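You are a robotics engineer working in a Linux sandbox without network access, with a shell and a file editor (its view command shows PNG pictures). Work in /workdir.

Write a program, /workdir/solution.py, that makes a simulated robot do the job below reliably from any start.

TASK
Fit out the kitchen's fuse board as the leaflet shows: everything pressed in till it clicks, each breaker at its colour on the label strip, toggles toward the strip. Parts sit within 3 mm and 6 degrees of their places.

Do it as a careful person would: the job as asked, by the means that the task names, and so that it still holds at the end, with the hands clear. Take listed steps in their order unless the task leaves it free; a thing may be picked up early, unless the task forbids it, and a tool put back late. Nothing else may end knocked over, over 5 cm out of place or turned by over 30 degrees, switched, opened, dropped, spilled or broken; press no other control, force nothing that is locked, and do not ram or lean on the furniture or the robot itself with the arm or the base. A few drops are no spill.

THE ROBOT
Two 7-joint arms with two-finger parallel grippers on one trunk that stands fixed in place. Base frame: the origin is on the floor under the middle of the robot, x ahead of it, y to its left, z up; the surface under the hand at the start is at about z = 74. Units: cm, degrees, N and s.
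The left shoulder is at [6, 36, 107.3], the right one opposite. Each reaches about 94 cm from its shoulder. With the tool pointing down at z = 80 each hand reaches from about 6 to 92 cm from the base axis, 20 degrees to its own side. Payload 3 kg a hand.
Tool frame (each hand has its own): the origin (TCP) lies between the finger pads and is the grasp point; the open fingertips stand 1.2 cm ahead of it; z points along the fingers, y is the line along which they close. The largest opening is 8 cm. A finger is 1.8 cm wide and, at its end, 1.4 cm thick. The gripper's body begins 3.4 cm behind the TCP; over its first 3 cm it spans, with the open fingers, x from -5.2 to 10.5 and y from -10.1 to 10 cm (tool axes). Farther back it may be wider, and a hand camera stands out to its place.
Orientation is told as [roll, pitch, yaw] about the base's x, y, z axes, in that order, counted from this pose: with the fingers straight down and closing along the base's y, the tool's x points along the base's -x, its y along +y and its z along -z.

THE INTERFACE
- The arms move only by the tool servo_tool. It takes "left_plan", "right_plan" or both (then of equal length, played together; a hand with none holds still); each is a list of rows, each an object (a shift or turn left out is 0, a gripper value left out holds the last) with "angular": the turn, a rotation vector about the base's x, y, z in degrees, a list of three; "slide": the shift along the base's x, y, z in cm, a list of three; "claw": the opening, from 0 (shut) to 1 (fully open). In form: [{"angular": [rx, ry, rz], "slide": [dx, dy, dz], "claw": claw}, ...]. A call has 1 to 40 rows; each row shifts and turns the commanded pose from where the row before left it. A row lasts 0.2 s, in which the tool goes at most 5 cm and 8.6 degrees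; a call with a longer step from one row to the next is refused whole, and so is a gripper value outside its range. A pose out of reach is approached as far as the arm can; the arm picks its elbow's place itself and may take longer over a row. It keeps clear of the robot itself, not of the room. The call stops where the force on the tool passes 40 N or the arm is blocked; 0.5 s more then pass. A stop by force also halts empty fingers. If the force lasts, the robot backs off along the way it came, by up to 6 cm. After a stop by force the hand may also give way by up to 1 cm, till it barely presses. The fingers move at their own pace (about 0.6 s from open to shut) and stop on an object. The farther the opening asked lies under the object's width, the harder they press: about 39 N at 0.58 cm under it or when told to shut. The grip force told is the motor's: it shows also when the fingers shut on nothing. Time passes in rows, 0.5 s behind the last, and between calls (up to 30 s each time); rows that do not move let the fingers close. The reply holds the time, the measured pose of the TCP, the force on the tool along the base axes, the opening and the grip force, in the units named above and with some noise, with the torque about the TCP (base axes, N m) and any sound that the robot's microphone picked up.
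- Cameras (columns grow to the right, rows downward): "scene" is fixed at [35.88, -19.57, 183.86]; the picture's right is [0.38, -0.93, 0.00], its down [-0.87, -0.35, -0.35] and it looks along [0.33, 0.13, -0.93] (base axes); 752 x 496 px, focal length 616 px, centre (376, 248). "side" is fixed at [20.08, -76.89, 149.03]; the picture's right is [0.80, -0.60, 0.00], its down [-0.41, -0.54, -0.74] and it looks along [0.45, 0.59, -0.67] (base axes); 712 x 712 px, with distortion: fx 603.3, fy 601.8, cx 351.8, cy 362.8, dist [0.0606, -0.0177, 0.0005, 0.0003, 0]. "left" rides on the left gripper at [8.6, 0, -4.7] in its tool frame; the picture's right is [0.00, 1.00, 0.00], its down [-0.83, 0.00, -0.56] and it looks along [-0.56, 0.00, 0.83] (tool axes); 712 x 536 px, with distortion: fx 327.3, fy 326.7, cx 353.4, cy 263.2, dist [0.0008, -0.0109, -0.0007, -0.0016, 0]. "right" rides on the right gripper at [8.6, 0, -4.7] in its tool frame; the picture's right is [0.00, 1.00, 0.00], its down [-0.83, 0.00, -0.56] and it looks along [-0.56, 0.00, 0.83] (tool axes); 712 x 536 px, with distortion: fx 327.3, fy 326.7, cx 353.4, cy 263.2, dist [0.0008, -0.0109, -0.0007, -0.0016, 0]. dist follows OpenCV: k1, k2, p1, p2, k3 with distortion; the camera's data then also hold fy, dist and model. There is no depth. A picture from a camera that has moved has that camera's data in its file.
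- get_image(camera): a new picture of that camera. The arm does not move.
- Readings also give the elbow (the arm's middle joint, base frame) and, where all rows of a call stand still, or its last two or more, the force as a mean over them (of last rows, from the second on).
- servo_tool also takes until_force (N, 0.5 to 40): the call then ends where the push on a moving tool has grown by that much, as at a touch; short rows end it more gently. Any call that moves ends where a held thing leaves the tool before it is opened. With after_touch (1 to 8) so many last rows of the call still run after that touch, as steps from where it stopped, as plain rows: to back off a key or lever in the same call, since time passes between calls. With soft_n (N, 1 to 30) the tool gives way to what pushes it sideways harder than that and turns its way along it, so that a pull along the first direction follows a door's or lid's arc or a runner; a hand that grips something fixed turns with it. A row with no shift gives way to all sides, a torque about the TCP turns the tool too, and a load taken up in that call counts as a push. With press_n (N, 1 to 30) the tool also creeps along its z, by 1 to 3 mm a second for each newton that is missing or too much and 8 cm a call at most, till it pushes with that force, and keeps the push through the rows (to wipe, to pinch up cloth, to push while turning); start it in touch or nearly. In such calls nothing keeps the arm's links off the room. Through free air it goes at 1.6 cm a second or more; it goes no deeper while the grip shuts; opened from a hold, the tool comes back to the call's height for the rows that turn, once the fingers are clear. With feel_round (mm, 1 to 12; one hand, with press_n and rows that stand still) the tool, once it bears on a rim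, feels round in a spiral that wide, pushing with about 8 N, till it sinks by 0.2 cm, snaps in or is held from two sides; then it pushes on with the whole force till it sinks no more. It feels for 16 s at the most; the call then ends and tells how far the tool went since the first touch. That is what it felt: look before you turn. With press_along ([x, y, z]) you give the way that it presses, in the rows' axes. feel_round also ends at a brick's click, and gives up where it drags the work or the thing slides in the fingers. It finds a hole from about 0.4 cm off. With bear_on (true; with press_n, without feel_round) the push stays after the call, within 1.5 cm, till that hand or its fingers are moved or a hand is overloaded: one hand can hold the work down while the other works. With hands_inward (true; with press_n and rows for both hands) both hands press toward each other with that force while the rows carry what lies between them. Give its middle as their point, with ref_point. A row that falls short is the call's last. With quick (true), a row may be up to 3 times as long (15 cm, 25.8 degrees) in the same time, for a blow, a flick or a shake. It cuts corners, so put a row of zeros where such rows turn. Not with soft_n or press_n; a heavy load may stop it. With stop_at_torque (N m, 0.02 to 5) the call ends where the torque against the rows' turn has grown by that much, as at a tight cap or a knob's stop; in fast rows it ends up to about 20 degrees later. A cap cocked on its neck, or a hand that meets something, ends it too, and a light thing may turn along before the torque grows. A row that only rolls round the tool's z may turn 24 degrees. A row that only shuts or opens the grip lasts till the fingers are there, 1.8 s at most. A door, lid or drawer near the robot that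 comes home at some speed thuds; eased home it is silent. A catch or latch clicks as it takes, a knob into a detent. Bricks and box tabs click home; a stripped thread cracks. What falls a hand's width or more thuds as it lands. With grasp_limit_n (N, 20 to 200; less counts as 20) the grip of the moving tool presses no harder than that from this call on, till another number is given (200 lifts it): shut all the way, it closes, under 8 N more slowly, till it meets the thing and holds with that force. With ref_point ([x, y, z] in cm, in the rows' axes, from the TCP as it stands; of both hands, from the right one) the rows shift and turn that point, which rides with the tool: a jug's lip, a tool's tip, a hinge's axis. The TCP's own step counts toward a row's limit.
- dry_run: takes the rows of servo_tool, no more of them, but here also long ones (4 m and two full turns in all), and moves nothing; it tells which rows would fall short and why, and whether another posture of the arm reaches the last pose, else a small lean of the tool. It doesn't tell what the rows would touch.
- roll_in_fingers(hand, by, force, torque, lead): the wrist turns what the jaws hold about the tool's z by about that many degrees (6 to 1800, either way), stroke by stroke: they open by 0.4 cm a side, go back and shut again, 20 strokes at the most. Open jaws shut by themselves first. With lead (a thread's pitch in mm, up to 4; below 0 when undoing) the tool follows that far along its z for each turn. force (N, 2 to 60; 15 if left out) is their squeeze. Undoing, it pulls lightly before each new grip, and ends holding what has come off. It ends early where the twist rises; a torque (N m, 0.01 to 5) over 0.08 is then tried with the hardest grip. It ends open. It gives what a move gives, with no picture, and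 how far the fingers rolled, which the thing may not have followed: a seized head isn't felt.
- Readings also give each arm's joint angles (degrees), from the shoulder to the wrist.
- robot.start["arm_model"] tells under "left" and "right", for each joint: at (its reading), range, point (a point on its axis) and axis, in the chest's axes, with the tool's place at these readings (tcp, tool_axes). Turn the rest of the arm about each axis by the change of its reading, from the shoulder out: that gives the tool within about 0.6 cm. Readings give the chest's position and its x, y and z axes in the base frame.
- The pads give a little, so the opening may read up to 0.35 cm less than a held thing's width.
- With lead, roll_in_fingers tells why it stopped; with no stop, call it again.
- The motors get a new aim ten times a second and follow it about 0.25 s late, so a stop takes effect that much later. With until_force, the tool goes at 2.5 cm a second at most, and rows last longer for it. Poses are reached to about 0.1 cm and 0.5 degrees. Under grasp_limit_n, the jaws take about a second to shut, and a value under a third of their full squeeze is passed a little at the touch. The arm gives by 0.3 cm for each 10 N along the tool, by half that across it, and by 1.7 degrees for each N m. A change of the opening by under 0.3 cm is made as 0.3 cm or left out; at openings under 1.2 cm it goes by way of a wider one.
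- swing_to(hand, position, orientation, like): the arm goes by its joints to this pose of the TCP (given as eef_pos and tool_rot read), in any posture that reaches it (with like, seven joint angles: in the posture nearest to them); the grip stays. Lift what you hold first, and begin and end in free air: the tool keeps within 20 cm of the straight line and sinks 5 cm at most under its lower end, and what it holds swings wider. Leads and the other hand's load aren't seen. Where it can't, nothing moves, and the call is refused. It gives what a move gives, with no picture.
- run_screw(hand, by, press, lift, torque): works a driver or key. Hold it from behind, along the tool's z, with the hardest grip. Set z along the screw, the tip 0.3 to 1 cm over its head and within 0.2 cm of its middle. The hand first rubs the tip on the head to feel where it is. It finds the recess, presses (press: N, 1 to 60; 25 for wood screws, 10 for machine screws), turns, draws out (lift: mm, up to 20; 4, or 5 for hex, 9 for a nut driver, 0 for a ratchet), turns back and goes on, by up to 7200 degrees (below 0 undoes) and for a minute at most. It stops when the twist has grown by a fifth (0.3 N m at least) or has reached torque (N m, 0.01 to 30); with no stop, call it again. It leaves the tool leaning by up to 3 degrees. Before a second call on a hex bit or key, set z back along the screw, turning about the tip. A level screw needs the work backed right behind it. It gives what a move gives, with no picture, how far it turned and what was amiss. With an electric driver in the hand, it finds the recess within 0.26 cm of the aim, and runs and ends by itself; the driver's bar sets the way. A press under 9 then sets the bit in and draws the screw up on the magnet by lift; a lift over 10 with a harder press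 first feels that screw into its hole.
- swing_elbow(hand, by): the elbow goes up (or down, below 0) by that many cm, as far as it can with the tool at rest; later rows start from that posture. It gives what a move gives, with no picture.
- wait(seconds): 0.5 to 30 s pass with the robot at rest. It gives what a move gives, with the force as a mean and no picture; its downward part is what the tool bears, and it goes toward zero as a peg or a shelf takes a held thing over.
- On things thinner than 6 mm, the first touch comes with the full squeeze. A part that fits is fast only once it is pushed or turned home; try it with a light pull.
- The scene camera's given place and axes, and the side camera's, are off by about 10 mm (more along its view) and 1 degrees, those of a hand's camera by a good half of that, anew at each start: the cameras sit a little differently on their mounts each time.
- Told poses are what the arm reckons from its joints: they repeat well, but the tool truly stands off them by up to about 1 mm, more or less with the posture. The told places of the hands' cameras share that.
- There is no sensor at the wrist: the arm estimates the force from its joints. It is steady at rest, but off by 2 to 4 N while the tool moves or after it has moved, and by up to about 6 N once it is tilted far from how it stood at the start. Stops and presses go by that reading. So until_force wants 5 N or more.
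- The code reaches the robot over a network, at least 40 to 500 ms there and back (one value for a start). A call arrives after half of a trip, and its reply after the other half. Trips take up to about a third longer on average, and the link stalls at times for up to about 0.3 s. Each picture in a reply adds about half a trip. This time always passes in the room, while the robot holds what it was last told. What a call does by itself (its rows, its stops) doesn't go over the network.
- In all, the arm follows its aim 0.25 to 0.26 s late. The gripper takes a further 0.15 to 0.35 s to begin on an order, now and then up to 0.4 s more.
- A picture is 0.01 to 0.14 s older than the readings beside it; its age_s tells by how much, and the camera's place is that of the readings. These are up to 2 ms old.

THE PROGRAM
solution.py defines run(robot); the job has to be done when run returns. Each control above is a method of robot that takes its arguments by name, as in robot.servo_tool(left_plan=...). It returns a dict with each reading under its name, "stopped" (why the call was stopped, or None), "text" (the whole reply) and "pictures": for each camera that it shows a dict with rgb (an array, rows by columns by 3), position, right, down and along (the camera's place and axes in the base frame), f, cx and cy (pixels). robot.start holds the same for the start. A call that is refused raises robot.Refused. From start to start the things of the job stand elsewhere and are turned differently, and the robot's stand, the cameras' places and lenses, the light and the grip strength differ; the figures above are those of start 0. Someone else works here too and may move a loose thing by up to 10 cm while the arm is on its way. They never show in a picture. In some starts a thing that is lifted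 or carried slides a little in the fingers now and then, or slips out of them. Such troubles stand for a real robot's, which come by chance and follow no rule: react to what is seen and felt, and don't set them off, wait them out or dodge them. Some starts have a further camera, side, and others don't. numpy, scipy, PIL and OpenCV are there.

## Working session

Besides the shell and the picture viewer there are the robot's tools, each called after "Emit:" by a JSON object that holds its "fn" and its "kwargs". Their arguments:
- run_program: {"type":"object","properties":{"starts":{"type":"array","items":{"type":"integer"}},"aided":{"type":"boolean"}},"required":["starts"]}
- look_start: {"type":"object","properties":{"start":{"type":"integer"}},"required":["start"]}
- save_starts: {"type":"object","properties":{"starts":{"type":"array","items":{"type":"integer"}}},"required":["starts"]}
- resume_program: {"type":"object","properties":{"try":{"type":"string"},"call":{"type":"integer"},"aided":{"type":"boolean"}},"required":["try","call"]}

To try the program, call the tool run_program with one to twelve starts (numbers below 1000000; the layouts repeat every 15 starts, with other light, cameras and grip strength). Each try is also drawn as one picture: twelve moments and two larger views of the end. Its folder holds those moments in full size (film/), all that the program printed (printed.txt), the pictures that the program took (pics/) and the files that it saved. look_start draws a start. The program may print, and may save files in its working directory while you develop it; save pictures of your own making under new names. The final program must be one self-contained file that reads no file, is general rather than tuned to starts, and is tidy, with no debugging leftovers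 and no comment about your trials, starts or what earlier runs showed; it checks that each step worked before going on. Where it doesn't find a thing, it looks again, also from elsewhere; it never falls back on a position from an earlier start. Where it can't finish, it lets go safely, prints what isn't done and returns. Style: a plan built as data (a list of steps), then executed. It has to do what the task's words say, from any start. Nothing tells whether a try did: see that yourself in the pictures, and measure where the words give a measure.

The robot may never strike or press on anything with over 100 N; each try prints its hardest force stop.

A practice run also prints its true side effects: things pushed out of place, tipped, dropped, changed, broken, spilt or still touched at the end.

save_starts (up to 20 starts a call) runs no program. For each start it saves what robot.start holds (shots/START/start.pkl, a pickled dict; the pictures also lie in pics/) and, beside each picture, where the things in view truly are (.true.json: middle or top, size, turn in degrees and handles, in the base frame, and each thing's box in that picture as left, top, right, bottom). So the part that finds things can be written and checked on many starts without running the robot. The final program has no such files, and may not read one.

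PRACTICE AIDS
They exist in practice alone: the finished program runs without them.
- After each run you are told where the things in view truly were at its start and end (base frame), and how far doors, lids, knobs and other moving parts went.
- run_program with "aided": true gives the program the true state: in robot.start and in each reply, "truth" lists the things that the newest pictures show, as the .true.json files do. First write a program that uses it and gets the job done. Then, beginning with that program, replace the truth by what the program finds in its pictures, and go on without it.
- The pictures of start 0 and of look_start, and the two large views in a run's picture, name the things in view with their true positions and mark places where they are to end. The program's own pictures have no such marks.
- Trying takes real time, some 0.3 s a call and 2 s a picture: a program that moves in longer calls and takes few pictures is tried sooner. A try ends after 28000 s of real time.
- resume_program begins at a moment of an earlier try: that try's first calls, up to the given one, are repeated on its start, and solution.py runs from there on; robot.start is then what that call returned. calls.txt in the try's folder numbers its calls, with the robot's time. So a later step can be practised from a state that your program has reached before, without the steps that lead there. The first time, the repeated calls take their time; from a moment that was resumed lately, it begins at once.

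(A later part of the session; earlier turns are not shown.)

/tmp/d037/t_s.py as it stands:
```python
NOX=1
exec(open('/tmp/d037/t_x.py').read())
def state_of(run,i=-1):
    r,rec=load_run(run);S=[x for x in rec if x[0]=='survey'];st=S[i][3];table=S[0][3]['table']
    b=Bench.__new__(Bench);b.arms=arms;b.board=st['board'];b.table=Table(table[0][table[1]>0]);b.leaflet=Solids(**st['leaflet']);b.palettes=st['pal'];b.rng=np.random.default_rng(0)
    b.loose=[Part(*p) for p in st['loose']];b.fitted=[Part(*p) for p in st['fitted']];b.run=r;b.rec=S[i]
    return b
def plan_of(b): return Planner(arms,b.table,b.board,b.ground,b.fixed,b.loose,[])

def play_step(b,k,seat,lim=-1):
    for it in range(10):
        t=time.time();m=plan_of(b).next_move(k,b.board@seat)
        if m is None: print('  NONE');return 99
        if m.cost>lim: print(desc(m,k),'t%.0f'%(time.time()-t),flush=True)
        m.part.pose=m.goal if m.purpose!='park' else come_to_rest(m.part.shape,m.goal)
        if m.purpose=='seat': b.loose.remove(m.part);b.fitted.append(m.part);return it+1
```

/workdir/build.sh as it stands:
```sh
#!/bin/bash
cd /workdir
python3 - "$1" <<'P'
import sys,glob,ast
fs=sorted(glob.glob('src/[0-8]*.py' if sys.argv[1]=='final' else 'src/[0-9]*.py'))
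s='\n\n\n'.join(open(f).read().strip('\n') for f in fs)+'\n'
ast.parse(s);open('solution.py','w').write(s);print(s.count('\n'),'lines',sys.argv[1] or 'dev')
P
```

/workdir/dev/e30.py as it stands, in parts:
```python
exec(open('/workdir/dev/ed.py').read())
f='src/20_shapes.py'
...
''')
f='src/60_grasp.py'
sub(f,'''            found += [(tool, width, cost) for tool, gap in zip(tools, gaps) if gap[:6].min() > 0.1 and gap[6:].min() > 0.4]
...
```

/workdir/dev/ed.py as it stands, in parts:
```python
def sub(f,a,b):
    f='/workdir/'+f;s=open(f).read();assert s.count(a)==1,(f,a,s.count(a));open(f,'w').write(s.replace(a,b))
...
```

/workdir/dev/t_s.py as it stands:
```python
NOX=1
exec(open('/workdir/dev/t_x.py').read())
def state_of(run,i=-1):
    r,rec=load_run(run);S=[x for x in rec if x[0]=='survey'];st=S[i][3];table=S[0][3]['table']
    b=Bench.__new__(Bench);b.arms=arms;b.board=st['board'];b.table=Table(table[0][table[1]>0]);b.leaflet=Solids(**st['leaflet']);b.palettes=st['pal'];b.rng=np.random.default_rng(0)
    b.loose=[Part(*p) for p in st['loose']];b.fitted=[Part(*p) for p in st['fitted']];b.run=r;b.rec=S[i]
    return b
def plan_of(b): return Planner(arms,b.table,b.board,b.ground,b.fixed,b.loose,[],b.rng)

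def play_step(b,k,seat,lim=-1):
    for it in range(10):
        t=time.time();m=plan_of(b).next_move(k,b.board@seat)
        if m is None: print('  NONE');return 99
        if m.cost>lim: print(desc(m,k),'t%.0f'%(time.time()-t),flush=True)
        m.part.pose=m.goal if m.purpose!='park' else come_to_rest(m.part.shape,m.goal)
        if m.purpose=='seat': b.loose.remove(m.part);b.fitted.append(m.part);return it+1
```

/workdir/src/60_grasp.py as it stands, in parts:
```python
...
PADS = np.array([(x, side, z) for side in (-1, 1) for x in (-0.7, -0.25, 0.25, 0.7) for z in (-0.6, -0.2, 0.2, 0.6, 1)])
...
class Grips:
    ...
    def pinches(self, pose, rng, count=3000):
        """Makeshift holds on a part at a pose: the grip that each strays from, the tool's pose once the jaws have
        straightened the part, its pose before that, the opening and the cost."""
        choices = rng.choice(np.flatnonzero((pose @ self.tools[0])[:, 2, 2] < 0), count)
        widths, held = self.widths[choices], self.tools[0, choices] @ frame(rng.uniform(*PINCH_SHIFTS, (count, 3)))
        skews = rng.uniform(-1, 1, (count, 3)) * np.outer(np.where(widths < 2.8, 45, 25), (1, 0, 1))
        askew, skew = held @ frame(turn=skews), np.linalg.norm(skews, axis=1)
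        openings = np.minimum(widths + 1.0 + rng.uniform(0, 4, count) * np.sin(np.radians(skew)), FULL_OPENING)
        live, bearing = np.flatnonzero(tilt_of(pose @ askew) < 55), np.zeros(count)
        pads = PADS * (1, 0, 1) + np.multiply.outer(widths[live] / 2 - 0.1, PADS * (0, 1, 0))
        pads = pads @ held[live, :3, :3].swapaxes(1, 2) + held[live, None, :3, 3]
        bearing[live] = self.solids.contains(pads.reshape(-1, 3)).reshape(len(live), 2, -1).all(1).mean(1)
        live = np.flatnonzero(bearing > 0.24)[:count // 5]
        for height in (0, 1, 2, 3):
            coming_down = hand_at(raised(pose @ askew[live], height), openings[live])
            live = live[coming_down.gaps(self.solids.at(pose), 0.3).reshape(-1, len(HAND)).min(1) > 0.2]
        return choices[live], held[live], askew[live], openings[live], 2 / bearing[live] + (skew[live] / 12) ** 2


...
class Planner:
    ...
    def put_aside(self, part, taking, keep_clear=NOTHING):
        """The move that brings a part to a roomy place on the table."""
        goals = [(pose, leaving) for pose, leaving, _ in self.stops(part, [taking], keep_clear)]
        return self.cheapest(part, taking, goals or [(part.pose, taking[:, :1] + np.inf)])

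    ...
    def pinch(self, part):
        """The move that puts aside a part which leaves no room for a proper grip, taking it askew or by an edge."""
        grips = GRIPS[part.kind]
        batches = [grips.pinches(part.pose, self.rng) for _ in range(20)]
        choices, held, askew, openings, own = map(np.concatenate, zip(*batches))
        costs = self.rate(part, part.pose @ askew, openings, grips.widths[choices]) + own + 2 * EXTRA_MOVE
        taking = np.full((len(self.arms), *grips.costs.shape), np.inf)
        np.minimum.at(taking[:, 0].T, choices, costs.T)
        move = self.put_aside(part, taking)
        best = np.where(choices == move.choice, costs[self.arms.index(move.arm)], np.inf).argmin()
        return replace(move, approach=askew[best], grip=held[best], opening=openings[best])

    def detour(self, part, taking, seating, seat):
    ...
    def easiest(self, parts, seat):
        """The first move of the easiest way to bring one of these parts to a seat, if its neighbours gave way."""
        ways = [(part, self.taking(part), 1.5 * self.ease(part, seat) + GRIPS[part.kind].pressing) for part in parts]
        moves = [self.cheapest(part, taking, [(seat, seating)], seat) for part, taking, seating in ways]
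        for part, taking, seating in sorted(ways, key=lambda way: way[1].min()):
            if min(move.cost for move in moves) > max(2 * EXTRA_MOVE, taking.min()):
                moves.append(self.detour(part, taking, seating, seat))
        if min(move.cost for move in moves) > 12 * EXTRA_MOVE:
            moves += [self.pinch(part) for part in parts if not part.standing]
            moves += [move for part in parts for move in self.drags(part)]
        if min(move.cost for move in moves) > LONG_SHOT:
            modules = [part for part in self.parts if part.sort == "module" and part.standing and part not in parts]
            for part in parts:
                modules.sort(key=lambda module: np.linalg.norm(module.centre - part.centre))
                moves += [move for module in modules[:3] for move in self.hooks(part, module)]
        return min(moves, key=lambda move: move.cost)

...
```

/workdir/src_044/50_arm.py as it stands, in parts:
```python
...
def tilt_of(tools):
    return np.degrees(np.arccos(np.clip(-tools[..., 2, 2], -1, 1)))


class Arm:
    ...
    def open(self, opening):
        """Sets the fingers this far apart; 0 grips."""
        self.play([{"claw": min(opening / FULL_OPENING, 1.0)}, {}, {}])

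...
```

```bash
cd /workdir; export OMP_NUM_THREADS=1; python3 - <<'P'
exec(open('/workdir/dev/ed.py').read())
f='src/60_grasp.py'
sub(f,"""        choices = rng.choice(np.flatnonzero((pose @ self.tools[0])[:, 2, 2] < 0), count)
""","""        choices = rng.choice(np.argsort(tilt_of(pose @ self.tools[0]))[:len(self.widths) // 2], count)
""")
sub(f,""".reshape(len(live), 2, -1).all(1).mean(1)""",""".reshape(-1, 2, len(PADS) // 2).all(1).mean(1)""")
sub(f,"""        move = self.put_aside(part, taking)
        best = np.where""","""        move = self.put_aside(part, taking)
        if not np.isfinite(move.cost):
            return move
        best = np.where""")
sub(f,"""            moves += [self.pinch(part) for part in parts if not part.standing]
""","""            moves += [self.pinch(part) for part in parts if not part.standing and part.kind != "grommet"]
""")
P
./build.sh; cat /tmp/none; echo; cat /tmp/hard; echo; cat dev/t_x.py; ls -la /tmp/*.txt /tmp/*.out 2>/dev/null | tail
```

```text
2060 lines dev
14,21,42,57,63,65,72,89,91,94,116,122,126,155,157,163,182,200,220,223,230,236,264,276,279,280,292,293

11,14,21,23,29,32,39,42,53,54,57,58,63,65,70,72,82,89,91,93,94,99,102,114,115,116,122,126,127,132,135,136,155,157,161,162,163,164,167,172,182,184,187,200,203,209,214,220,222,223,226,230,233,236,241,246,253,254,264,268,272,273,276,279,280,291,292,293,294

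NOMAIN=1
exec(open('/workdir/dev/t_plan.py').read())
def why(pl,p,N=8):
    g=GRIPS[p.kind];T=g.at(p.pose,True);print(p.kind,p.centre,yaw_of(p.pose))
    for a in arms:
        st=a.stretch(T);tw=a.bearing(T)[2]
        ok=np.isfinite(g.costs)&np.isfinite(a.strain(T))&(abs(T[...,2,1])<.7)
        if not ok.any(): continue
        idx=np.argwhere(ok);h=hand_at(T[ok],g.openings[ok],np.broadcast_to(g.widths,ok.shape)[ok]);h=h.grown(np.tile(0.2*(FINGER_SIDES==0),ok.sum())[:,None]);fa=a.forearm(T[ok])
        G=lambda o:np.c_[h.gaps(o,3).reshape(ok.sum(),-1),fa.gaps(o,3)]
        gr,fx,al=G(pl.ground),G(pl.fixed),G(solids_of(q for q in pl.parts if q is not p))
        good=np.flatnonzero(gr.min(1)>=.08);print(a.side,ok.sum(),len(good))
        for k in good[np.argsort(-(np.minimum(fx.min(1),.5)+.1*np.minimum(al.min(1),.5))[good])][:N]:
            i,j=idx[k];print('  ',i,'w%.2f tilt %.0f st %.1f twist %.0f'%(g.widths[j],tilt_of(T[i,j]),st[i,j],tw[i,j]),g.tools[0,j,:3,3].round(1),'fixed %.1f (box %d) loose %.1f (box %d)'%(fx[k].min(),fx[k].argmin(),al[k].min(),al[k].argmin()))
if 'NOX' not in globals():
    parts=[Part(k,p) for k,p in F[44][0]];pl=planner(44,parts,[])
    why(pl,[q for q in parts if q.kind=='green bar'][0])
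    for q in parts:
        if q.kind=='blue bar': print(q.centre,pl.taking(q).min(),pl.taking(q,*parts).min())
-rw-r--r-- 1 agent agent 26839 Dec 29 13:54 /tmp/c1.txt
-rw-r--r-- 1 agent agent 22909 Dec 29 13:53 /tmp/c2.txt
-rw-r--r-- 1 agent agent   352 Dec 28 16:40 /tmp/d1.txt
-rw-r--r-- 1 agent agent  5012 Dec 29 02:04 /tmp/ins0.txt
-rw-r--r-- 1 agent agent  1913 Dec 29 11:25 /tmp/new.txt
-rw-r--r-- 1 agent agent  1924 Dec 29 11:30 /tmp/old.txt
-rw-r--r-- 1 agent agent 14460 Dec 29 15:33 /tmp/p0.txt
-rw-r--r-- 1 agent agent 14672 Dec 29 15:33 /tmp/p1.txt
-rw-r--r-- 1 agent agent  1453 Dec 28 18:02 /tmp/p2.txt
-rw-r--r-- 1 agent agent  3469 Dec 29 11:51 /tmp/st7.txt
```

```bash
cd /workdir; export OMP_NUM_THREADS=1; (python3 dev/t_tray.py plan dev/tr.pk "[14,21,42,57,63,65,72,89,91,94,116,122,126,155]" > /tmp/a0.txt 2>&1 &) ; python3 dev/t_tray.py plan dev/tr.pk "[157,163,182,200,220,223,230,236,264,276,279,280,292,293]" > /tmp/a1.txt 2>&1; sleep 20; cat /tmp/a0.txt /tmp/a1.txt | cut -c1-220
```

```text
14 034_start107 15 purple module [ -0.9 -12.9   4. ] up [ 0.03 -0.86 -0.51] take inf   purple module: r (72,-32) w6.2/8.0 o1.5 17/-32/66.3 -> park[ 77. -45.] up90 10/59/61.9 c24.9 t11
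21 034_start1204 14 purple module [-0.7 -9.4  4.5] up [ 0.24  0.77 -0.59] take inf   purple module: r (72,-24) w6.2/7.7 o1.2 31/35/59.4 -> park[ 71. -42.] up90 5/60/60.1 c21.1 t10
42 034_start106 14 purple module [ 6.5 13.4  3.9] up [ 0.3   0.9  -0.31] take inf   purple module: r (81,-7) w4.6/6.1 o3.9 13/178/68.6 -> park[66.  9.] up90 30/150/65.8 c20.9 t12
57 029_start105 12 white module [  1.8 -12.5   4.1] up [ 0.   -0.83 -0.55] take inf   white module: r (79,-29) w4.6/6.1 o3.4 19/-92/57.8 -> park[ 76. -54.] up90 0/60/65.9 c20.0 t14
63 037_start111 10 orange module [6.5 4.5 3.7] up [ 0.28 -0.92 -0.28] take inf   orange module: r (79,-10) w4.6/6.0 o3.8 19/209/67.1 -> park[ 74. -40.] up90 30/-89/65.0 c25.6 t11
65 034_start107 0 grommet [ 12.5 -11.7   1. ] up [ 0.13 -0.07  0.99] take inf   grommet: r (88,-29) w0.0/0.0 o1.3 30/-14/66.9 -> drag[ 89. -24.] up9 30/-14/68.8 c678.0 t9
72 029_start104 15 purple module [ -1.3 -12.6   4.1] up [-0.25 -0.9  -0.36] take inf   purple module: r (74,-33) w4.6/7.0 o3.3 10/186/60.5 -> park[ 70. -44.] up90 5/90/58.9 c21.9 t10
89 029_start102 10 orange module [5.3 3.8 4.4] up [ 0.3  -0.93  0.22] take inf   orange module: r white module(76,-55) w4.5/6.1 o0.3 0/101/64.0 -> park[ 73. -61.] up0 0/0/62.5 c0.2 t12
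91 037_start116 5 blue bar [ 2.4 15.   2.3] up [-0.99 -0.   -0.15] take inf   blue bar: r (78,-3) w0.0/0.0 o2.2 15/75/68.0 -> drag[80. -3.] up99 15/75/70.3 c665.2 t40
94 029_start105 4 blue bar [7.4 6.4 2.5] up [-0.89  0.   -0.46] take inf   blue bar: r (83,-10) w0.0/0.0 o1.8 15/0/68.7 -> drag[ 83. -12.] up117 15/0/67.3 c682.1 t40
116 034_start108 3 green bar [  9.2 -13.1   3.4] up [-0.47  0.14  0.87] take inf   green bar: r (84,-30) w1.4/4.7 o2.7 21/86/70.2 -> park[ 70. -65.] up0 30/90/58.2 c35.2 t34
157 029_start105 4 blue bar [ 6.4 14.3  2.2] up [-1.   -0.   -0.01] take inf   blue bar: r (81,-4) w0.0/0.0 o2.2 30/75/69.0 -> drag[79. -3.] up90 30/75/67.0 c670.8 t51
163 037_start111 15 purple module [ -0.2 -10.2   5.1] up [-0.64 -0.57 -0.51] take inf   purple module: r (72,-28) w4.6/6.0 o4.0 33/116/67.5 -> park[ 77. -37.] up90 15/30/59.8 c19.9 t10
182 037_start116 3 green bar [13.7  0.1  0.7] up [ 1.  0. -0.] take inf   green bar: r (90,-17) w0.0/0.0 o2.2 30/180/69.7 -> drag[ 90. -12.] up90 30/180/71.0 c674.5 t34
200 029_start105 12 white module [ -0.9 -12.5   4. ] up [ 0.01  0.86 -0.5 ] take inf   white module: r (72,-32) w4.6/6.7 o3.4 15/140/60.4 -> park[ 79. -41.] up90 5/90/67.1 c19.4 t11
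220 037_start116 16 orange module [ -1.4 -12.3   4.1] up [ 0.25  0.89 -0.39] take inf   orange module: r (73,-33) w0.0/0.0 o4.3 15/30/51.9 -> drag[ 71. -32.] up113 15/29/49.6 c679.6 t14
223 034_start110 16 orange module [7.  4.1 3.6] up [0.09 0.97 0.23] take inf   orange module: r (86,-13) w0.0/0.0 o2.7 15/165/64.8 -> drag[ 86. -15.] up77 15/165/64.7 c679.2 t16
230 028_start98 0 grommet [12.4 -5.4  0.8] up [-0.  0.  1.] take inf   grommet: r (87,-22) w0.0/0.0 o0.8 15/0/70.2 -> drag[ 80. -20.] up0 15/0/63.6 c667.9 t15
236 028_start98 15 purple module [ -0.8 -13.    4. ] up [-0.12  0.85 -0.51] take inf   purple module: r (72,-32) w4.6/6.1 o3.7 26/119/65.8 -> park[ 70. -60.] up90 5/29/60.8 c21.1 t10
264 034_start106 7 black module [ 7.1 -6.4  4.5] up [0.1  0.97 0.22] take inf   black module: r (86,-23) w4.5/5.9 o1.0 17/-1/61.3 -> park[ 79. -63.] up90 30/30/61.2 c18.2 t8
276 037_start114 15 purple module [ -5.4 -10.2   5.3] up [0.54 0.83 0.14] take inf   purple module: r (66,-28) w6.2/7.5 o2.1 18/106/56.6 -> park[ 68. -42.] up90 15/60/60.3 c23.0 t9
279 028_start98 0 grommet [12.8 -1.5  1.2] up [0.35 0.54 0.76] take inf   grommet: r orange module(76,-48) w4.5/6.1 o0.3 20/108/67.0 -> hook[ 88. -19.] up0 20/0/68.6 c664.4 t7
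280 034_start110 18 white module [  5.4 -13.3   4.5] up [-0.24  0.79 -0.56] take inf   white module: r (78,-30) w4.6/6.5 o3.3 14/86/70.2 -> park[ 78. -41.] up90 5/29/62.1 c22.6 t8
292 029_start104 13 black module [6.8 5.6 4.5] up [-0.02 -0.89 -0.45] take inf   black module: r (79,-11) w4.6/6.6 o3.7 33/63/70.1 -> park[ 78. -45.] up90 55/120/59.5 c26.5 t8
293 034_start106 13 black module [6.8 3.3 4.7] up [-0.15  0.89 -0.44] take inf   black module: r (79,-14) w4.6/7.2 o3.7 8/111/70.3 -> park[ 69. -63.] up90 0/60/62.8 c22.9 t7
```

```bash
cd /workdir; ./build.sh final; awk 'length>120' solution.py | wc -l; python3 -m pyflakes solution.py 2>&1 | head; cp solution.py dev/final_045.py; cp -r src src_045; grep -n "import\|open(" solution.py | grep -v "arm.open\|self.open\|def open"; (nohup sh -c 'for i in $(seq 1 60); do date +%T; free -m | sed -n 2p; sleep 60; done' > /tmp/mem.log 2>&1 &)
```

```text
1973 lines final
0
python3.13: No module named pyflakes
6:import itertools
7:from contextlib import suppress
8:from dataclasses import dataclass, replace
10:import cv2
11:import numpy as np
12:from scipy import ndimage
13:from scipy.spatial.transform import Rotation
```

Emit:
{"fn": "run_program", "kwargs": {"starts": [1255,1256,1257,1258,1259,1260,1261,1262,1263,1264]}}

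```text
start 1255: the program ran to its end; ended at 1933 s after 941 calls; force stops 0; side effects: none; picture: runs/045_start1255/film.png
truly, at the start (base frame, cm): cable grommet middle [75.5, 29.5, 74.8], turned -52.0 degrees; cable grommet middle [67.5, -65.6, 74.8], turned -78.0 degrees; cable grommet middle [74.4, -46.9, 74.8], turned -97.0 degrees; green earth bar middle [84.3, -37.7, 75.2], turned -117.0 degrees; blue neutral bar middle [72.2, 9.9, 75.2], turned -94.0 degrees; blue neutral bar middle [85.8, 23.3, 75.2], turned -112.0 degrees; red main switch middle [76.0, 2.2, 77.6], turned -91.0 degrees; black trip switch middle [59.1, 5.9, 77.6], turned -89.0 degrees; purple breaker middle [63.0, -48.9, 77.6], turned -110.0 degrees; blue breaker middle [64.4, 18.1, 77.6], turned -83.0 degrees; orange breaker middle [82.4, -50.1, 77.6], turned -90.0 degrees; green breaker middle [74.6, 17.1, 77.6], turned -98.0 degrees; white blank middle [63.2, 24.4, 77.3], turned -98.0 degrees; black trip switch middle [73.4, -40.6, 77.6], turned -80.0 degrees; purple breaker middle [61.3, 12.4, 77.6], turned -108.0 degrees; purple breaker middle [62.9, -54.5, 77.6], turned -89.0 degrees
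truly, at the end (base frame, cm): cable grommet middle [83.2, -27.0, 75.7], turned -122.0 degrees; cable grommet middle [83.2, -7.0, 75.7], turned -114.0 degrees; cable grommet middle [83.2, -17.0, 75.7], turned 137.0 degrees; green earth bar middle [78.6, -7.0, 76.8], turned -91.0 degrees; blue neutral bar middle [78.6, -27.0, 76.8], turned -90.0 degrees; blue neutral bar middle [78.6, -17.0, 76.8], turned -90.0 degrees; red main switch middle [71.5, -4.4, 79.4], turned -90.0 degrees; black trip switch middle [71.5, -8.0, 79.4], turned -90.0 degrees; purple breaker middle [71.5, -10.7, 79.4], turned -90.0 degrees; blue breaker middle [71.5, -12.5, 79.4], turned -90.0 degrees; orange breaker middle [71.5, -14.3, 79.4], turned -90.0 degrees; green breaker middle [71.5, -28.7, 79.4], turned -90.0 degrees; white blank middle [71.5, -30.5, 79.1], turned -90.0 degrees; black trip switch middle [71.5, -20.6, 79.4], turned -90.0 degrees; purple breaker middle [71.5, -25.1, 79.4], turned -90.0 degrees; purple breaker middle [71.5, -23.3, 79.4], turned -90.0 degrees
left rib: the part left the fingers; looking again.
label 4 of the strip: the blue module is not where it was seen; looking again.
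label 11 of the strip: the part left the fingers; looking again.
label 11 of the strip: the part left the fingers; looking again.
All parts clicked home.

start 1256: the program ran to its end; ended at 1035 s after 579 calls; force stops 0; side effects: none; picture: runs/045_start1256/film.png
truly, at the start (base frame, cm): cable grommet middle [76.8, 25.8, 74.8], turned -105.0 degrees; cable grommet middle [67.7, -64.0, 74.8], turned -82.0 degrees; cable grommet middle [87.4, -45.6, 74.8], turned -77.0 degrees; green earth bar middle [83.2, -42.8, 75.2], turned -88.0 degrees; blue neutral bar middle [85.9, 6.2, 75.2], turned -96.0 degrees; blue neutral bar middle [83.9, 22.2, 75.2], turned -109.0 degrees; red main switch middle [78.8, 5.9, 77.6], turned -75.0 degrees; black trip switch middle [62.0, 3.9, 77.6], turned -92.0 degrees; purple breaker middle [62.4, -47.8, 77.6], turned -71.0 degrees; blue breaker middle [59.1, 20.7, 77.6], turned -83.0 degrees; orange breaker middle [74.8, -47.4, 77.6], turned -88.0 degrees; green breaker middle [74.4, 20.6, 77.6], turned -84.0 degrees; white blank middle [65.2, 29.9, 77.3], turned -95.0 degrees; black trip switch middle [75.7, -39.6, 77.6], turned -92.0 degrees; purple breaker middle [60.1, 15.4, 77.6], turned -80.0 degrees; purple breaker middle [63.4, -53.4, 77.6], turned -101.0 degrees
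truly, at the end (base frame, cm): cable grommet middle [83.2, -27.0, 75.7], turned -97.0 degrees; cable grommet middle [83.2, -7.0, 75.7], turned -132.0 degrees; cable grommet middle [83.2, -17.0, 75.7], turned -51.0 degrees; green earth bar middle [78.6, -7.0, 76.8], turned -90.0 degrees; blue neutral bar middle [78.6, -27.0, 76.8], turned -90.0 degrees; blue neutral bar middle [78.6, -17.0, 76.8], turned -90.0 degrees; red main switch middle [71.5, -4.4, 79.4], turned -90.0 degrees; black trip switch middle [71.5, -8.0, 79.4], turned -90.0 degrees; purple breaker middle [71.5, -25.1, 79.4], turned -90.0 degrees; blue breaker middle [71.5, -12.5, 79.4], turned -90.0 degrees; orange breaker middle [71.5, -14.3, 79.4], turned -90.0 degrees; green breaker middle [71.5, -28.7, 79.4], turned -90.0 degrees; white blank middle [71.5, -30.5, 79.1], turned -90.0 degrees; black trip switch middle [71.5, -20.6, 79.4], turned -90.0 degrees; purple breaker middle [71.5, -23.3, 79.4], turned -90.0 degrees; purple breaker middle [71.5, -10.7, 79.4], turned -90.0 degrees
All parts clicked home.

start 1257: the program ran to its end; ended at 1094 s after 594 calls; force stops 0; side effects: none; picture: runs/045_start1257/film.png
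truly, at the start (base frame, cm): cable grommet middle [83.9, 19.1, 74.8], turned -80.0 degrees; cable grommet middle [65.4, -60.9, 74.8], turned -94.0 degrees; cable grommet middle [86.4, -57.9, 74.8], turned -101.0 degrees; green earth bar middle [86.6, -38.7, 75.2], turned -98.0 degrees; blue neutral bar middle [84.1, 7.1, 75.2], turned -73.0 degrees; blue neutral bar middle [90.1, 17.1, 75.2], turned -99.0 degrees; red main switch middle [73.3, 8.0, 77.6], turned -98.0 degrees; black trip switch middle [62.5, 4.0, 77.6], turned -53.0 degrees; purple breaker middle [60.7, -46.5, 77.6], turned -84.0 degrees; blue breaker middle [63.2, 20.1, 77.6], turned -89.0 degrees; orange breaker middle [72.2, -48.2, 77.6], turned -94.0 degrees; green breaker middle [76.5, 19.4, 77.6], turned -96.0 degrees; white blank middle [65.4, 30.3, 77.3], turned -98.0 degrees; black trip switch middle [75.9, -41.0, 77.6], turned -64.0 degrees; purple breaker middle [62.9, 14.5, 77.6], turned -105.0 degrees; purple breaker middle [59.2, -54.4, 77.6], turned -105.0 degrees
truly, at the end (base frame, cm): cable grommet middle [83.2, -27.0, 75.7], turned -71.0 degrees; cable grommet middle [83.2, -7.0, 75.7], turned -162.0 degrees; cable grommet middle [83.2, -17.0, 75.7], turned -109.0 degrees; green earth bar middle [78.6, -7.0, 76.8], turned -90.0 degrees; blue neutral bar middle [78.6, -27.0, 76.8], turned -90.0 degrees; blue neutral bar middle [78.6, -17.0, 76.8], turned -90.0 degrees; red main switch middle [71.5, -4.4, 79.4], turned -90.0 degrees; black trip switch middle [71.5, -8.0, 79.4], turned -90.0 degrees; purple breaker middle [71.5, -23.3, 79.4], turned -90.0 degrees; blue breaker middle [71.5, -12.5, 79.4], turned -90.0 degrees; orange breaker middle [71.5, -14.3, 79.4],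 turned -90.0 degrees; green breaker middle [71.5, -28.7, 79.4], turned -90.0 degrees; white blank middle [71.5, -30.5, 79.1], turned -90.0 degrees; black trip switch middle [71.5, -20.6, 79.4], turned -90.0 degrees; purple breaker middle [71.5, -25.1, 79.4], turned -90.0 degrees; purple breaker middle [71.5, -10.7, 79.4], turned -90.0 degrees
All parts clicked home.

start 1258: the program ran to its end; ended at 1084 s after 564 calls; force stops 0; side effects: none; picture: runs/045_start1258/film.png
truly, at the start (base frame, cm): cable grommet middle [84.6, 32.8, 74.8], turned -77.0 degrees; cable grommet middle [70.6, -55.8, 74.8], turned -119.0 degrees; cable grommet middle [90.9, -46.7, 74.8], turned -101.0 degrees; green earth bar middle [85.7, -31.9, 75.2], turned -109.0 degrees; blue neutral bar middle [90.3, 16.3, 75.2], turned -104.0 degrees; blue neutral bar middle [90.5, 30.0, 75.2], turned -95.0 degrees; red main switch middle [74.3, 15.3, 77.6], turned -74.0 degrees; black trip switch middle [64.2, 17.3, 77.6], turned -91.0 degrees; purple breaker middle [60.4, -39.0, 77.6], turned -95.0 degrees; blue breaker middle [64.4, 27.7, 77.6], turned -81.0 degrees; orange breaker middle [76.9, -36.4, 77.6], turned -88.0 degrees; green breaker middle [77.4, 27.7, 77.6], turned -83.0 degrees; white blank middle [60.7, 34.7, 77.3], turned -72.0 degrees; black trip switch middle [76.0, -29.5, 77.6], turned -89.0 degrees; purple breaker middle [62.2, 22.9, 77.6], turned -92.0 degrees; purple breaker middle [70.7, -48.0, 77.6], turned -80.0 degrees
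truly, at the end (base frame, cm): cable grommet middle [83.2, 3.0, 75.7], turned 0.0 degrees; cable grommet middle [83.2, -7.0, 75.7], turned -161.0 degrees; cable grommet middle [83.2, -17.0, 75.7], turned -113.0 degrees; green earth bar middle [78.6, 3.0, 76.8], turned -90.0 degrees; blue neutral bar middle [78.6, -17.0, 76.8], turned -90.0 degrees; blue neutral bar middle [78.6, -7.0, 76.8], turned -90.0 degrees; red main switch middle [71.5, 5.6, 79.4], turned -90.0 degrees; black trip switch middle [71.5, 2.0, 79.4], turned -90.0 degrees; purple breaker middle [71.5, -0.7, 79.4], turned -90.0 degrees; blue breaker middle [71.5, -2.5, 79.4], turned -90.0 degrees; orange breaker middle [71.5, -4.3, 79.4], turned -90.0 degrees; green breaker middle [71.5, -18.7, 79.4], turned -90.0 degrees; white blank middle [71.5, -20.5, 79.1], turned -90.0 degrees; black trip switch middle [71.5, -10.6, 79.4], turned -90.0 degrees; purple breaker middle [71.5, -15.1, 79.4], turned -90.0 degrees; purple breaker middle [71.5, -13.3, 79.4], turned -90.0 degrees
All parts clicked home.

start 1259: the program ran to its end; ended at 1179 s after 593 calls; force stops 0; side effects: none; picture: runs/045_start1259/film.png
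truly, at the start (base frame, cm): cable grommet middle [77.6, 29.3, 74.8], turned -119.0 degrees; cable grommet middle [72.6, -54.3, 74.8], turned -91.0 degrees; cable grommet middle [77.4, -60.2, 74.8], turned -69.0 degrees; green earth bar middle [93.6, -36.8, 75.2], turned -106.0 degrees; blue neutral bar middle [84.5, 5.3, 75.2], turned -74.0 degrees; blue neutral bar middle [80.8, 18.3, 75.2], turned -97.0 degrees; red main switch middle [72.4, 6.8, 77.6], turned -84.0 degrees; black trip switch middle [60.0, 2.2, 77.6], turned -82.0 degrees; purple breaker middle [59.2, -47.7, 77.6], turned -95.0 degrees; blue breaker middle [61.7, 8.2, 77.6], turned -107.0 degrees; orange breaker middle [75.8, -45.8, 77.6], turned -80.0 degrees; green breaker middle [73.6, 19.9, 77.6], turned -78.0 degrees; white blank middle [65.8, 26.2, 77.3], turned -102.0 degrees; black trip switch middle [76.6, -38.6, 77.6], turned -95.0 degrees; purple breaker middle [61.7, 15.4, 77.6], turned -81.0 degrees; purple breaker middle [64.6, -53.2, 77.6], turned -99.0 degrees
truly, at the end (base frame, cm): cable grommet middle [83.2, -27.0, 75.7], turned -96.0 degrees; cable grommet middle [83.2, -17.0, 75.7], turned -124.0 degrees; cable grommet middle [83.2, -7.0, 75.7], turned -126.0 degrees; green earth bar middle [78.6, -7.0, 76.8], turned -90.0 degrees; blue neutral bar middle [78.6, -27.0, 76.8], turned -90.0 degrees; blue neutral bar middle [78.6, -17.0, 76.8], turned -90.0 degrees; red main switch middle [71.5, -4.4, 79.4], turned -90.0 degrees; black trip switch middle [71.5, -8.0, 79.4], turned -90.0 degrees; purple breaker middle [71.5, -23.3, 79.4], turned -90.0 degrees; blue breaker middle [71.5, -12.5, 79.4], turned -90.0 degrees; orange breaker middle [71.5, -14.3, 79.4],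 turned -90.0 degrees; green breaker middle [71.5, -28.7, 79.4], turned -90.0 degrees; white blank middle [71.5, -30.5, 79.1], turned -90.0 degrees; black trip switch middle [71.5, -20.6, 79.4], turned -90.0 degrees; purple breaker middle [71.5, -25.1, 79.4], turned -90.0 degrees; purple breaker middle [71.5, -10.7, 79.4], turned -90.0 degrees
All parts clicked home.

start 1260: the program ran to its end; ended at 1242 s after 663 calls; force stops 0; side effects: none; picture: runs/045_start1260/film.png
truly, at the start (base frame, cm): cable grommet middle [75.0, 25.3, 74.8], turned -89.0 degrees; cable grommet middle [63.1, -57.7, 74.8], turned -113.0 degrees; cable grommet middle [86.3, -57.7, 74.8], turned -99.0 degrees; green earth bar middle [94.5, -38.2, 75.2], turned -99.0 degrees; blue neutral bar middle [88.1, 11.6, 75.2], turned -63.0 degrees; blue neutral bar middle [82.4, 25.5, 75.2], turned -110.0 degrees; red main switch middle [78.1, 4.5, 77.6], turned -78.0 degrees; black trip switch middle [64.2, 5.4, 77.6], turned -118.0 degrees; purple breaker middle [59.8, -45.3, 77.6], turned -81.0 degrees; blue breaker middle [62.7, 19.9, 77.6], turned -96.0 degrees; orange breaker middle [73.2, -48.0, 77.6], turned -65.0 degrees; green breaker middle [77.2, 19.3, 77.6], turned -92.0 degrees; white blank middle [63.9, 28.7, 77.3], turned -53.0 degrees; black trip switch middle [74.5, -39.4, 77.6], turned -75.0 degrees; purple breaker middle [63.1, 12.5, 77.6], turned -73.0 degrees; purple breaker middle [62.1, -52.4, 77.6], turned -78.0 degrees
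truly, at the end (base frame, cm): cable grommet middle [83.2, -27.0, 75.7], turned -100.0 degrees; cable grommet middle [83.2, -7.0, 75.7], turned 90.0 degrees; cable grommet middle [83.2, -17.0, 75.7], turned -74.0 degrees; green earth bar middle [78.6, -7.0, 76.8], turned -90.0 degrees; blue neutral bar middle [78.6, -27.0, 76.8], turned -90.0 degrees; blue neutral bar middle [78.6, -17.0, 76.8], turned -90.0 degrees; red main switch middle [71.5, -4.4, 79.4], turned -90.0 degrees; black trip switch middle [71.5, -20.6, 79.4], turned -90.0 degrees; purple breaker middle [71.5, -10.7, 79.4], turned -90.0 degrees; blue breaker middle [71.5, -12.5, 79.4], turned -90.0 degrees; orange breaker middle [71.5, -14.3, 79.4], turned -90.0 degrees; green breaker middle [71.5, -28.7, 79.4], turned -90.0 degrees; white blank middle [71.5, -30.5, 79.1], turned -90.0 degrees; black trip switch middle [71.5, -8.0, 79.4], turned -90.0 degrees; purple breaker middle [71.5, -25.1, 79.4], turned -90.0 degrees; purple breaker middle [71.5, -23.3, 79.4], turned -90.0 degrees
middle rib: the fingers did not close on the blue bar as they should; looking again.
All parts clicked home.

start 1261: the program ran to its end; ended at 1387 s after 697 calls; force stops 0; side effects: none; picture: runs/045_start1261/film.png
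truly, at the start (base frame, cm): cable grommet middle [81.8, 25.2, 74.8], turned -105.0 degrees; cable grommet middle [72.0, -64.5, 74.8], turned -126.0 degrees; cable grommet middle [89.7, -56.6, 74.8], turned -74.0 degrees; green earth bar middle [88.7, -43.0, 75.2], turned -73.0 degrees; blue neutral bar middle [79.3, 8.6, 75.2], turned -98.0 degrees; blue neutral bar middle [84.1, 18.2, 75.2], turned -62.0 degrees; red main switch middle [71.5, 2.3, 77.6], turned -90.0 degrees; black trip switch middle [64.0, 8.3, 77.6], turned -85.0 degrees; purple breaker middle [63.9, -44.8, 77.6], turned -85.0 degrees; blue breaker middle [63.9, 18.3, 77.6], turned -67.0 degrees; orange breaker middle [74.6, -47.4, 77.6], turned -85.0 degrees; green breaker middle [74.4, 18.1, 77.6], turned -116.0 degrees; white blank middle [70.2, 31.9, 77.3], turned -80.0 degrees; black trip switch middle [76.9, -41.7, 77.6], turned -107.0 degrees; purple breaker middle [63.0, 13.0, 77.6], turned -90.0 degrees; purple breaker middle [64.6, -53.3, 77.6], turned -88.0 degrees
truly, at the end (base frame, cm): cable grommet middle [83.2, -27.0, 75.7], turned -121.0 degrees; cable grommet middle [83.2, -7.0, 75.7], turned -83.0 degrees; cable grommet middle [83.2, -17.0, 75.7], turned -61.0 degrees; green earth bar middle [78.6, -7.0, 76.8], turned -90.0 degrees; blue neutral bar middle [78.6, -27.0, 76.8], turned -90.0 degrees; blue neutral bar middle [78.6, -17.0, 76.8], turned -90.0 degrees; red main switch middle [71.5, -4.4, 79.4], turned -90.0 degrees; black trip switch middle [71.5, -20.6, 79.4], turned -90.0 degrees; purple breaker middle [71.5, -10.7, 79.4], turned -90.0 degrees; blue breaker middle [71.5, -12.5, 79.4], turned -90.0 degrees; orange breaker middle [71.5, -14.3, 79.4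], turned -90.0 degrees; green breaker middle [71.5, -28.7, 79.4], turned -90.0 degrees; white blank middle [71.5, -30.5, 79.1], turned -90.0 degrees; black trip switch middle [71.5, -8.0, 79.4], turned -90.0 degrees; purple breaker middle [71.5, -25.1, 79.4], turned -90.0 degrees; purple breaker middle [71.5, -23.3, 79.4], turned -90.0 degrees
left hole: the fingers did not close on the grommet as they should; looking again.
label 11 of the strip: the part left the fingers; looking again.
All parts clicked home.

start 1262: the program ran to its end; ended at 1471 s after 735 calls; force stops 0; side effects: none; picture: runs/045_start1262/film.png
truly, at the start (base frame, cm): cable grommet middle [80.3, 27.6, 74.8], turned -96.0 degrees; cable grommet middle [60.3, -57.8, 74.8], turned -119.0 degrees; cable grommet middle [84.0, -40.5, 74.8], turned -52.0 degrees; green earth bar middle [90.7, -39.8, 75.2], turned -114.0 degrees; blue neutral bar middle [81.6, 14.1, 75.2], turned -94.0 degrees; blue neutral bar middle [93.7, 22.2, 75.2], turned -54.0 degrees; red main switch middle [73.6, 4.6, 77.6], turned -87.0 degrees; black trip switch middle [60.8, 6.5, 77.6], turned -77.0 degrees; purple breaker middle [64.4, -49.3, 77.6], turned -91.0 degrees; blue breaker middle [60.3, 18.2, 77.6], turned -91.0 degrees; orange breaker middle [71.1, -45.3, 77.6], turned -95.0 degrees; green breaker middle [79.0, 21.4, 77.6], turned -92.0 degrees; white blank middle [63.8, 25.4, 77.3], turned -92.0 degrees; black trip switch middle [73.4, -38.2, 77.6], turned -86.0 degrees; purple breaker middle [62.6, 12.2, 77.6], turned -81.0 degrees; purple breaker middle [60.2, -52.8, 77.6], turned -90.0 degrees
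truly, at the end (base frame, cm): cable grommet middle [83.2, -27.0, 75.7], turned -116.0 degrees; cable grommet middle [83.2, -7.0, 75.7], turned -179.0 degrees; cable grommet middle [83.2, -17.0, 75.7], turned 4.0 degrees; green earth bar middle [78.6, -7.0, 76.8], turned -90.0 degrees; blue neutral bar middle [78.6, -27.0, 76.8], turned -90.0 degrees; blue neutral bar middle [78.6, -17.0, 76.8], turned -90.0 degrees; red main switch middle [71.5, -4.4, 79.4], turned -90.0 degrees; black trip switch middle [71.5, -8.0, 79.4], turned -90.0 degrees; purple breaker middle [71.5, -10.7, 79.4], turned -90.0 degrees; blue breaker middle [71.5, -12.5, 79.4], turned -90.0 degrees; orange breaker middle [71.5, -14.3, 79.4], turned -90.0 degrees; green breaker middle [71.5, -28.7, 79.4], turned -90.0 degrees; white blank middle [71.5, -30.5, 79.1], turned -90.0 degrees; black trip switch middle [71.5, -20.6, 79.4], turned -90.0 degrees; purple breaker middle [71.5, -25.1, 79.4], turned -90.0 degrees; purple breaker middle [71.5, -23.3, 79.4], turned -90.0 degrees
label 7 of the strip: the part left the fingers; looking again.
label 12 of the strip: the part left the fingers; looking again.
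All parts clicked home.

start 1263: the program ran to its end; ended at 1569 s after 771 calls; force stops 0; side effects: none; picture: runs/045_start1263/film.png
truly, at the start (base frame, cm): cable grommet middle [78.5, 26.9, 74.8], turned -72.0 degrees; cable grommet middle [71.6, -59.1, 74.8], turned -77.0 degrees; cable grommet middle [79.9, -57.1, 74.8], turned -101.0 degrees; green earth bar middle [85.1, -40.6, 75.2], turned -78.0 degrees; blue neutral bar middle [88.9, 12.3, 75.2], turned -97.0 degrees; blue neutral bar middle [87.3, 22.0, 75.2], turned -71.0 degrees; red main switch middle [78.7, 3.6, 77.6], turned -101.0 degrees; black trip switch middle [61.3, 5.8, 77.6], turned -75.0 degrees; purple breaker middle [62.5, -45.7, 77.6], turned -86.0 degrees; blue breaker middle [63.0, 20.9, 77.6], turned -83.0 degrees; orange breaker middle [74.6, -35.4, 77.6], turned -89.0 degrees; green breaker middle [78.4, 18.9, 77.6], turned -70.0 degrees; white blank middle [65.9, 27.6, 77.3], turned -120.0 degrees; black trip switch middle [75.1, -41.9, 77.6], turned -102.0 degrees; purple breaker middle [61.5, 15.9, 77.6], turned -88.0 degrees; purple breaker middle [59.9, -52.7, 77.6], turned -108.0 degrees
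truly, at the end (base frame, cm): cable grommet middle [83.2, -27.0, 75.7], turned -89.0 degrees; cable grommet middle [83.2, -7.0, 75.7], turned 154.0 degrees; cable grommet middle [83.2, -17.0, 75.7], turned 170.0 degrees; green earth bar middle [78.6, -7.0, 76.8], turned -90.0 degrees; blue neutral bar middle [78.6, -17.0, 76.8], turned -90.0 degrees; blue neutral bar middle [78.6, -27.0, 76.8], turned -90.0 degrees; red main switch middle [71.5, -4.4, 79.4], turned -90.0 degrees; black trip switch middle [71.5, -20.6, 79.4], turned -90.0 degrees; purple breaker middle [71.5, -23.3, 79.4], turned -90.0 degrees; blue breaker middle [71.5, -12.5, 79.4], turned -90.0 degrees; orange breaker middle [71.5, -14.3, 79.4], turned -90.0 degrees; green breaker middle [71.5, -28.7, 79.4], turned -90.0 degrees; white blank middle [71.5, -30.5, 79.1], turned -90.0 degrees; black trip switch middle [71.5, -8.0, 79.4], turned -90.0 degrees; purple breaker middle [71.5, -25.1, 79.4], turned -90.0 degrees; purple breaker middle [71.5, -10.7, 79.4], turned -90.0 degrees
middle rib: the fingers did not close on the blue bar as they should; looking again.
label 2 of the strip: the part left the fingers; looking again.
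label 7 of the strip: the part left the fingers; looking again.
All parts clicked home.

start 1264: the program ran to its end; ended at 1438 s after 654 calls; force stops 0; side effects: none; picture: runs/045_start1264/film.png
truly, at the start (base frame, cm): cable grommet middle [77.5, 28.3, 74.8], turned -97.0 degrees; cable grommet middle [72.8, -62.0, 74.8], turned -92.0 degrees; cable grommet middle [91.8, -56.7, 74.8], turned -118.0 degrees; green earth bar middle [88.4, -40.0, 75.2], turned -72.0 degrees; blue neutral bar middle [82.3, 8.8, 75.2], turned -76.0 degrees; blue neutral bar middle [85.1, 22.7, 75.2], turned -65.0 degrees; red main switch middle [74.3, 7.4, 77.6], turned -85.0 degrees; black trip switch middle [63.9, 6.5, 77.6], turned -114.0 degrees; purple breaker middle [59.4, -46.2, 77.6], turned -77.0 degrees; blue breaker middle [60.6, 17.9, 77.6], turned -86.0 degrees; orange breaker middle [76.0, -48.0, 77.6], turned -112.0 degrees; green breaker middle [71.1, 20.9, 77.6], turned -87.0 degrees; white blank middle [59.7, 27.2, 77.3], turned -76.0 degrees; black trip switch middle [75.6, -37.8, 77.6], turned -82.0 degrees; purple breaker middle [63.2, 13.1, 77.6], turned -94.0 degrees; purple breaker middle [59.0, -53.5, 77.6], turned -95.0 degrees
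truly, at the end (base frame, cm): cable grommet middle [83.2, -17.0, 75.7], turned -93.0 degrees; cable grommet middle [83.2, -7.0, 75.7], turned -120.0 degrees; cable grommet middle [83.2, -27.0, 75.7], turned -101.0 degrees; green earth bar middle [78.6, -7.0, 76.8], turned -90.0 degrees; blue neutral bar middle [78.6, -27.0, 76.8], turned -90.0 degrees; blue neutral bar middle [78.6, -17.0, 76.8], turned -90.0 degrees; red main switch middle [71.5, -4.4, 79.4], turned -90.0 degrees; black trip switch middle [71.5, -8.0, 79.4], turned -90.0 degrees; purple breaker middle [71.5, -23.3, 79.4], turned -90.0 degrees; blue breaker middle [71.5, -12.5, 79.4], turned -90.0 degrees; orange breaker middle [71.5, -14.3, 79.4], turned -90.0 degrees; green breaker middle [71.5, -28.7, 79.4], turned -90.0 degrees; white blank middle [71.5, -30.5, 79.1], turned -90.0 degrees; black trip switch middle [71.5, -20.6, 79.4], turned -90.0 degrees; purple breaker middle [71.5, -25.1, 79.4], turned -90.0 degrees; purple breaker middle [71.5, -10.7, 79.4], turned -90.0 degrees
right hole: the fingers did not close on the grommet as they should; looking again.
All parts clicked home.
```

```bash
cd /workdir; cmp solution.py dev/final_045.py && echo same; ls runs/045_start1255 runs/045_start1255/film; ls runs/045_start1255/pics | tail -5; head -12 /tmp/mem.log; cat dev/t_last.py
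```

```text
same
runs/045_start1255:
calls.txt
film
film.png
pics
printed.txt
solution.py

runs/045_start1255/film:
00_0s.png
01_51s.png
02_113s.png
03_183s.png
04_271s.png
05_456s.png
06_637s.png
07_924s.png
08_1085s.png
09_1335s.png
10_1573s.png
11_1933s.png
982_right.png
990_right.json
990_right.png
993_right.json
993_right.png
18:04:07
Mem:            3984         455        3407          13         360        3529
18:05:07
Mem:            3984        1020        2791          13         410        2963
18:06:07
Mem:            3984        2595        1151          13         476        1388
18:07:07
Mem:            3984        2922         827          13         474        1062
18:08:07
Mem:            3984        2904         843          13         476        1080
18:09:07
Mem:            3984        2862         884          13         477        1122
import sys,glob,os,json,cv2,numpy as np
r=glob.glob('/workdir/runs/'+sys.argv[1])[0];a,b=int(sys.argv[2]),int(sys.argv[3])
fs=sorted((f for f in glob.glob(r+'/pics/*.png') if '/000_' not in f),key=lambda f:int(os.path.basename(f).split('_')[0]))
cs=[int(l.split()[0]) for l in open(r+'/calls.txt') if 'get_image' in l];ims=[]
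for c,f in zip(cs,fs):
    if a<=c<=b:
        j=json.load(open(f[:-3]+'json'));print(c,os.path.basename(f),np.round(j['position'],1),np.round(j['along'],2))
        im=cv2.resize(cv2.imread(f)[::-1,::-1].copy(),(534,402));cv2.putText(im,str(c),(4,18),0,.6,(0,255,255),2);ims.append(im)
while len(ims)%3: ims.append(ims[0]*0)
cv2.imwrite('/workdir/v/a.png',np.vstack([np.hstack(ims[k:k+3]) for k in range(0,len(ims),3)]))
```

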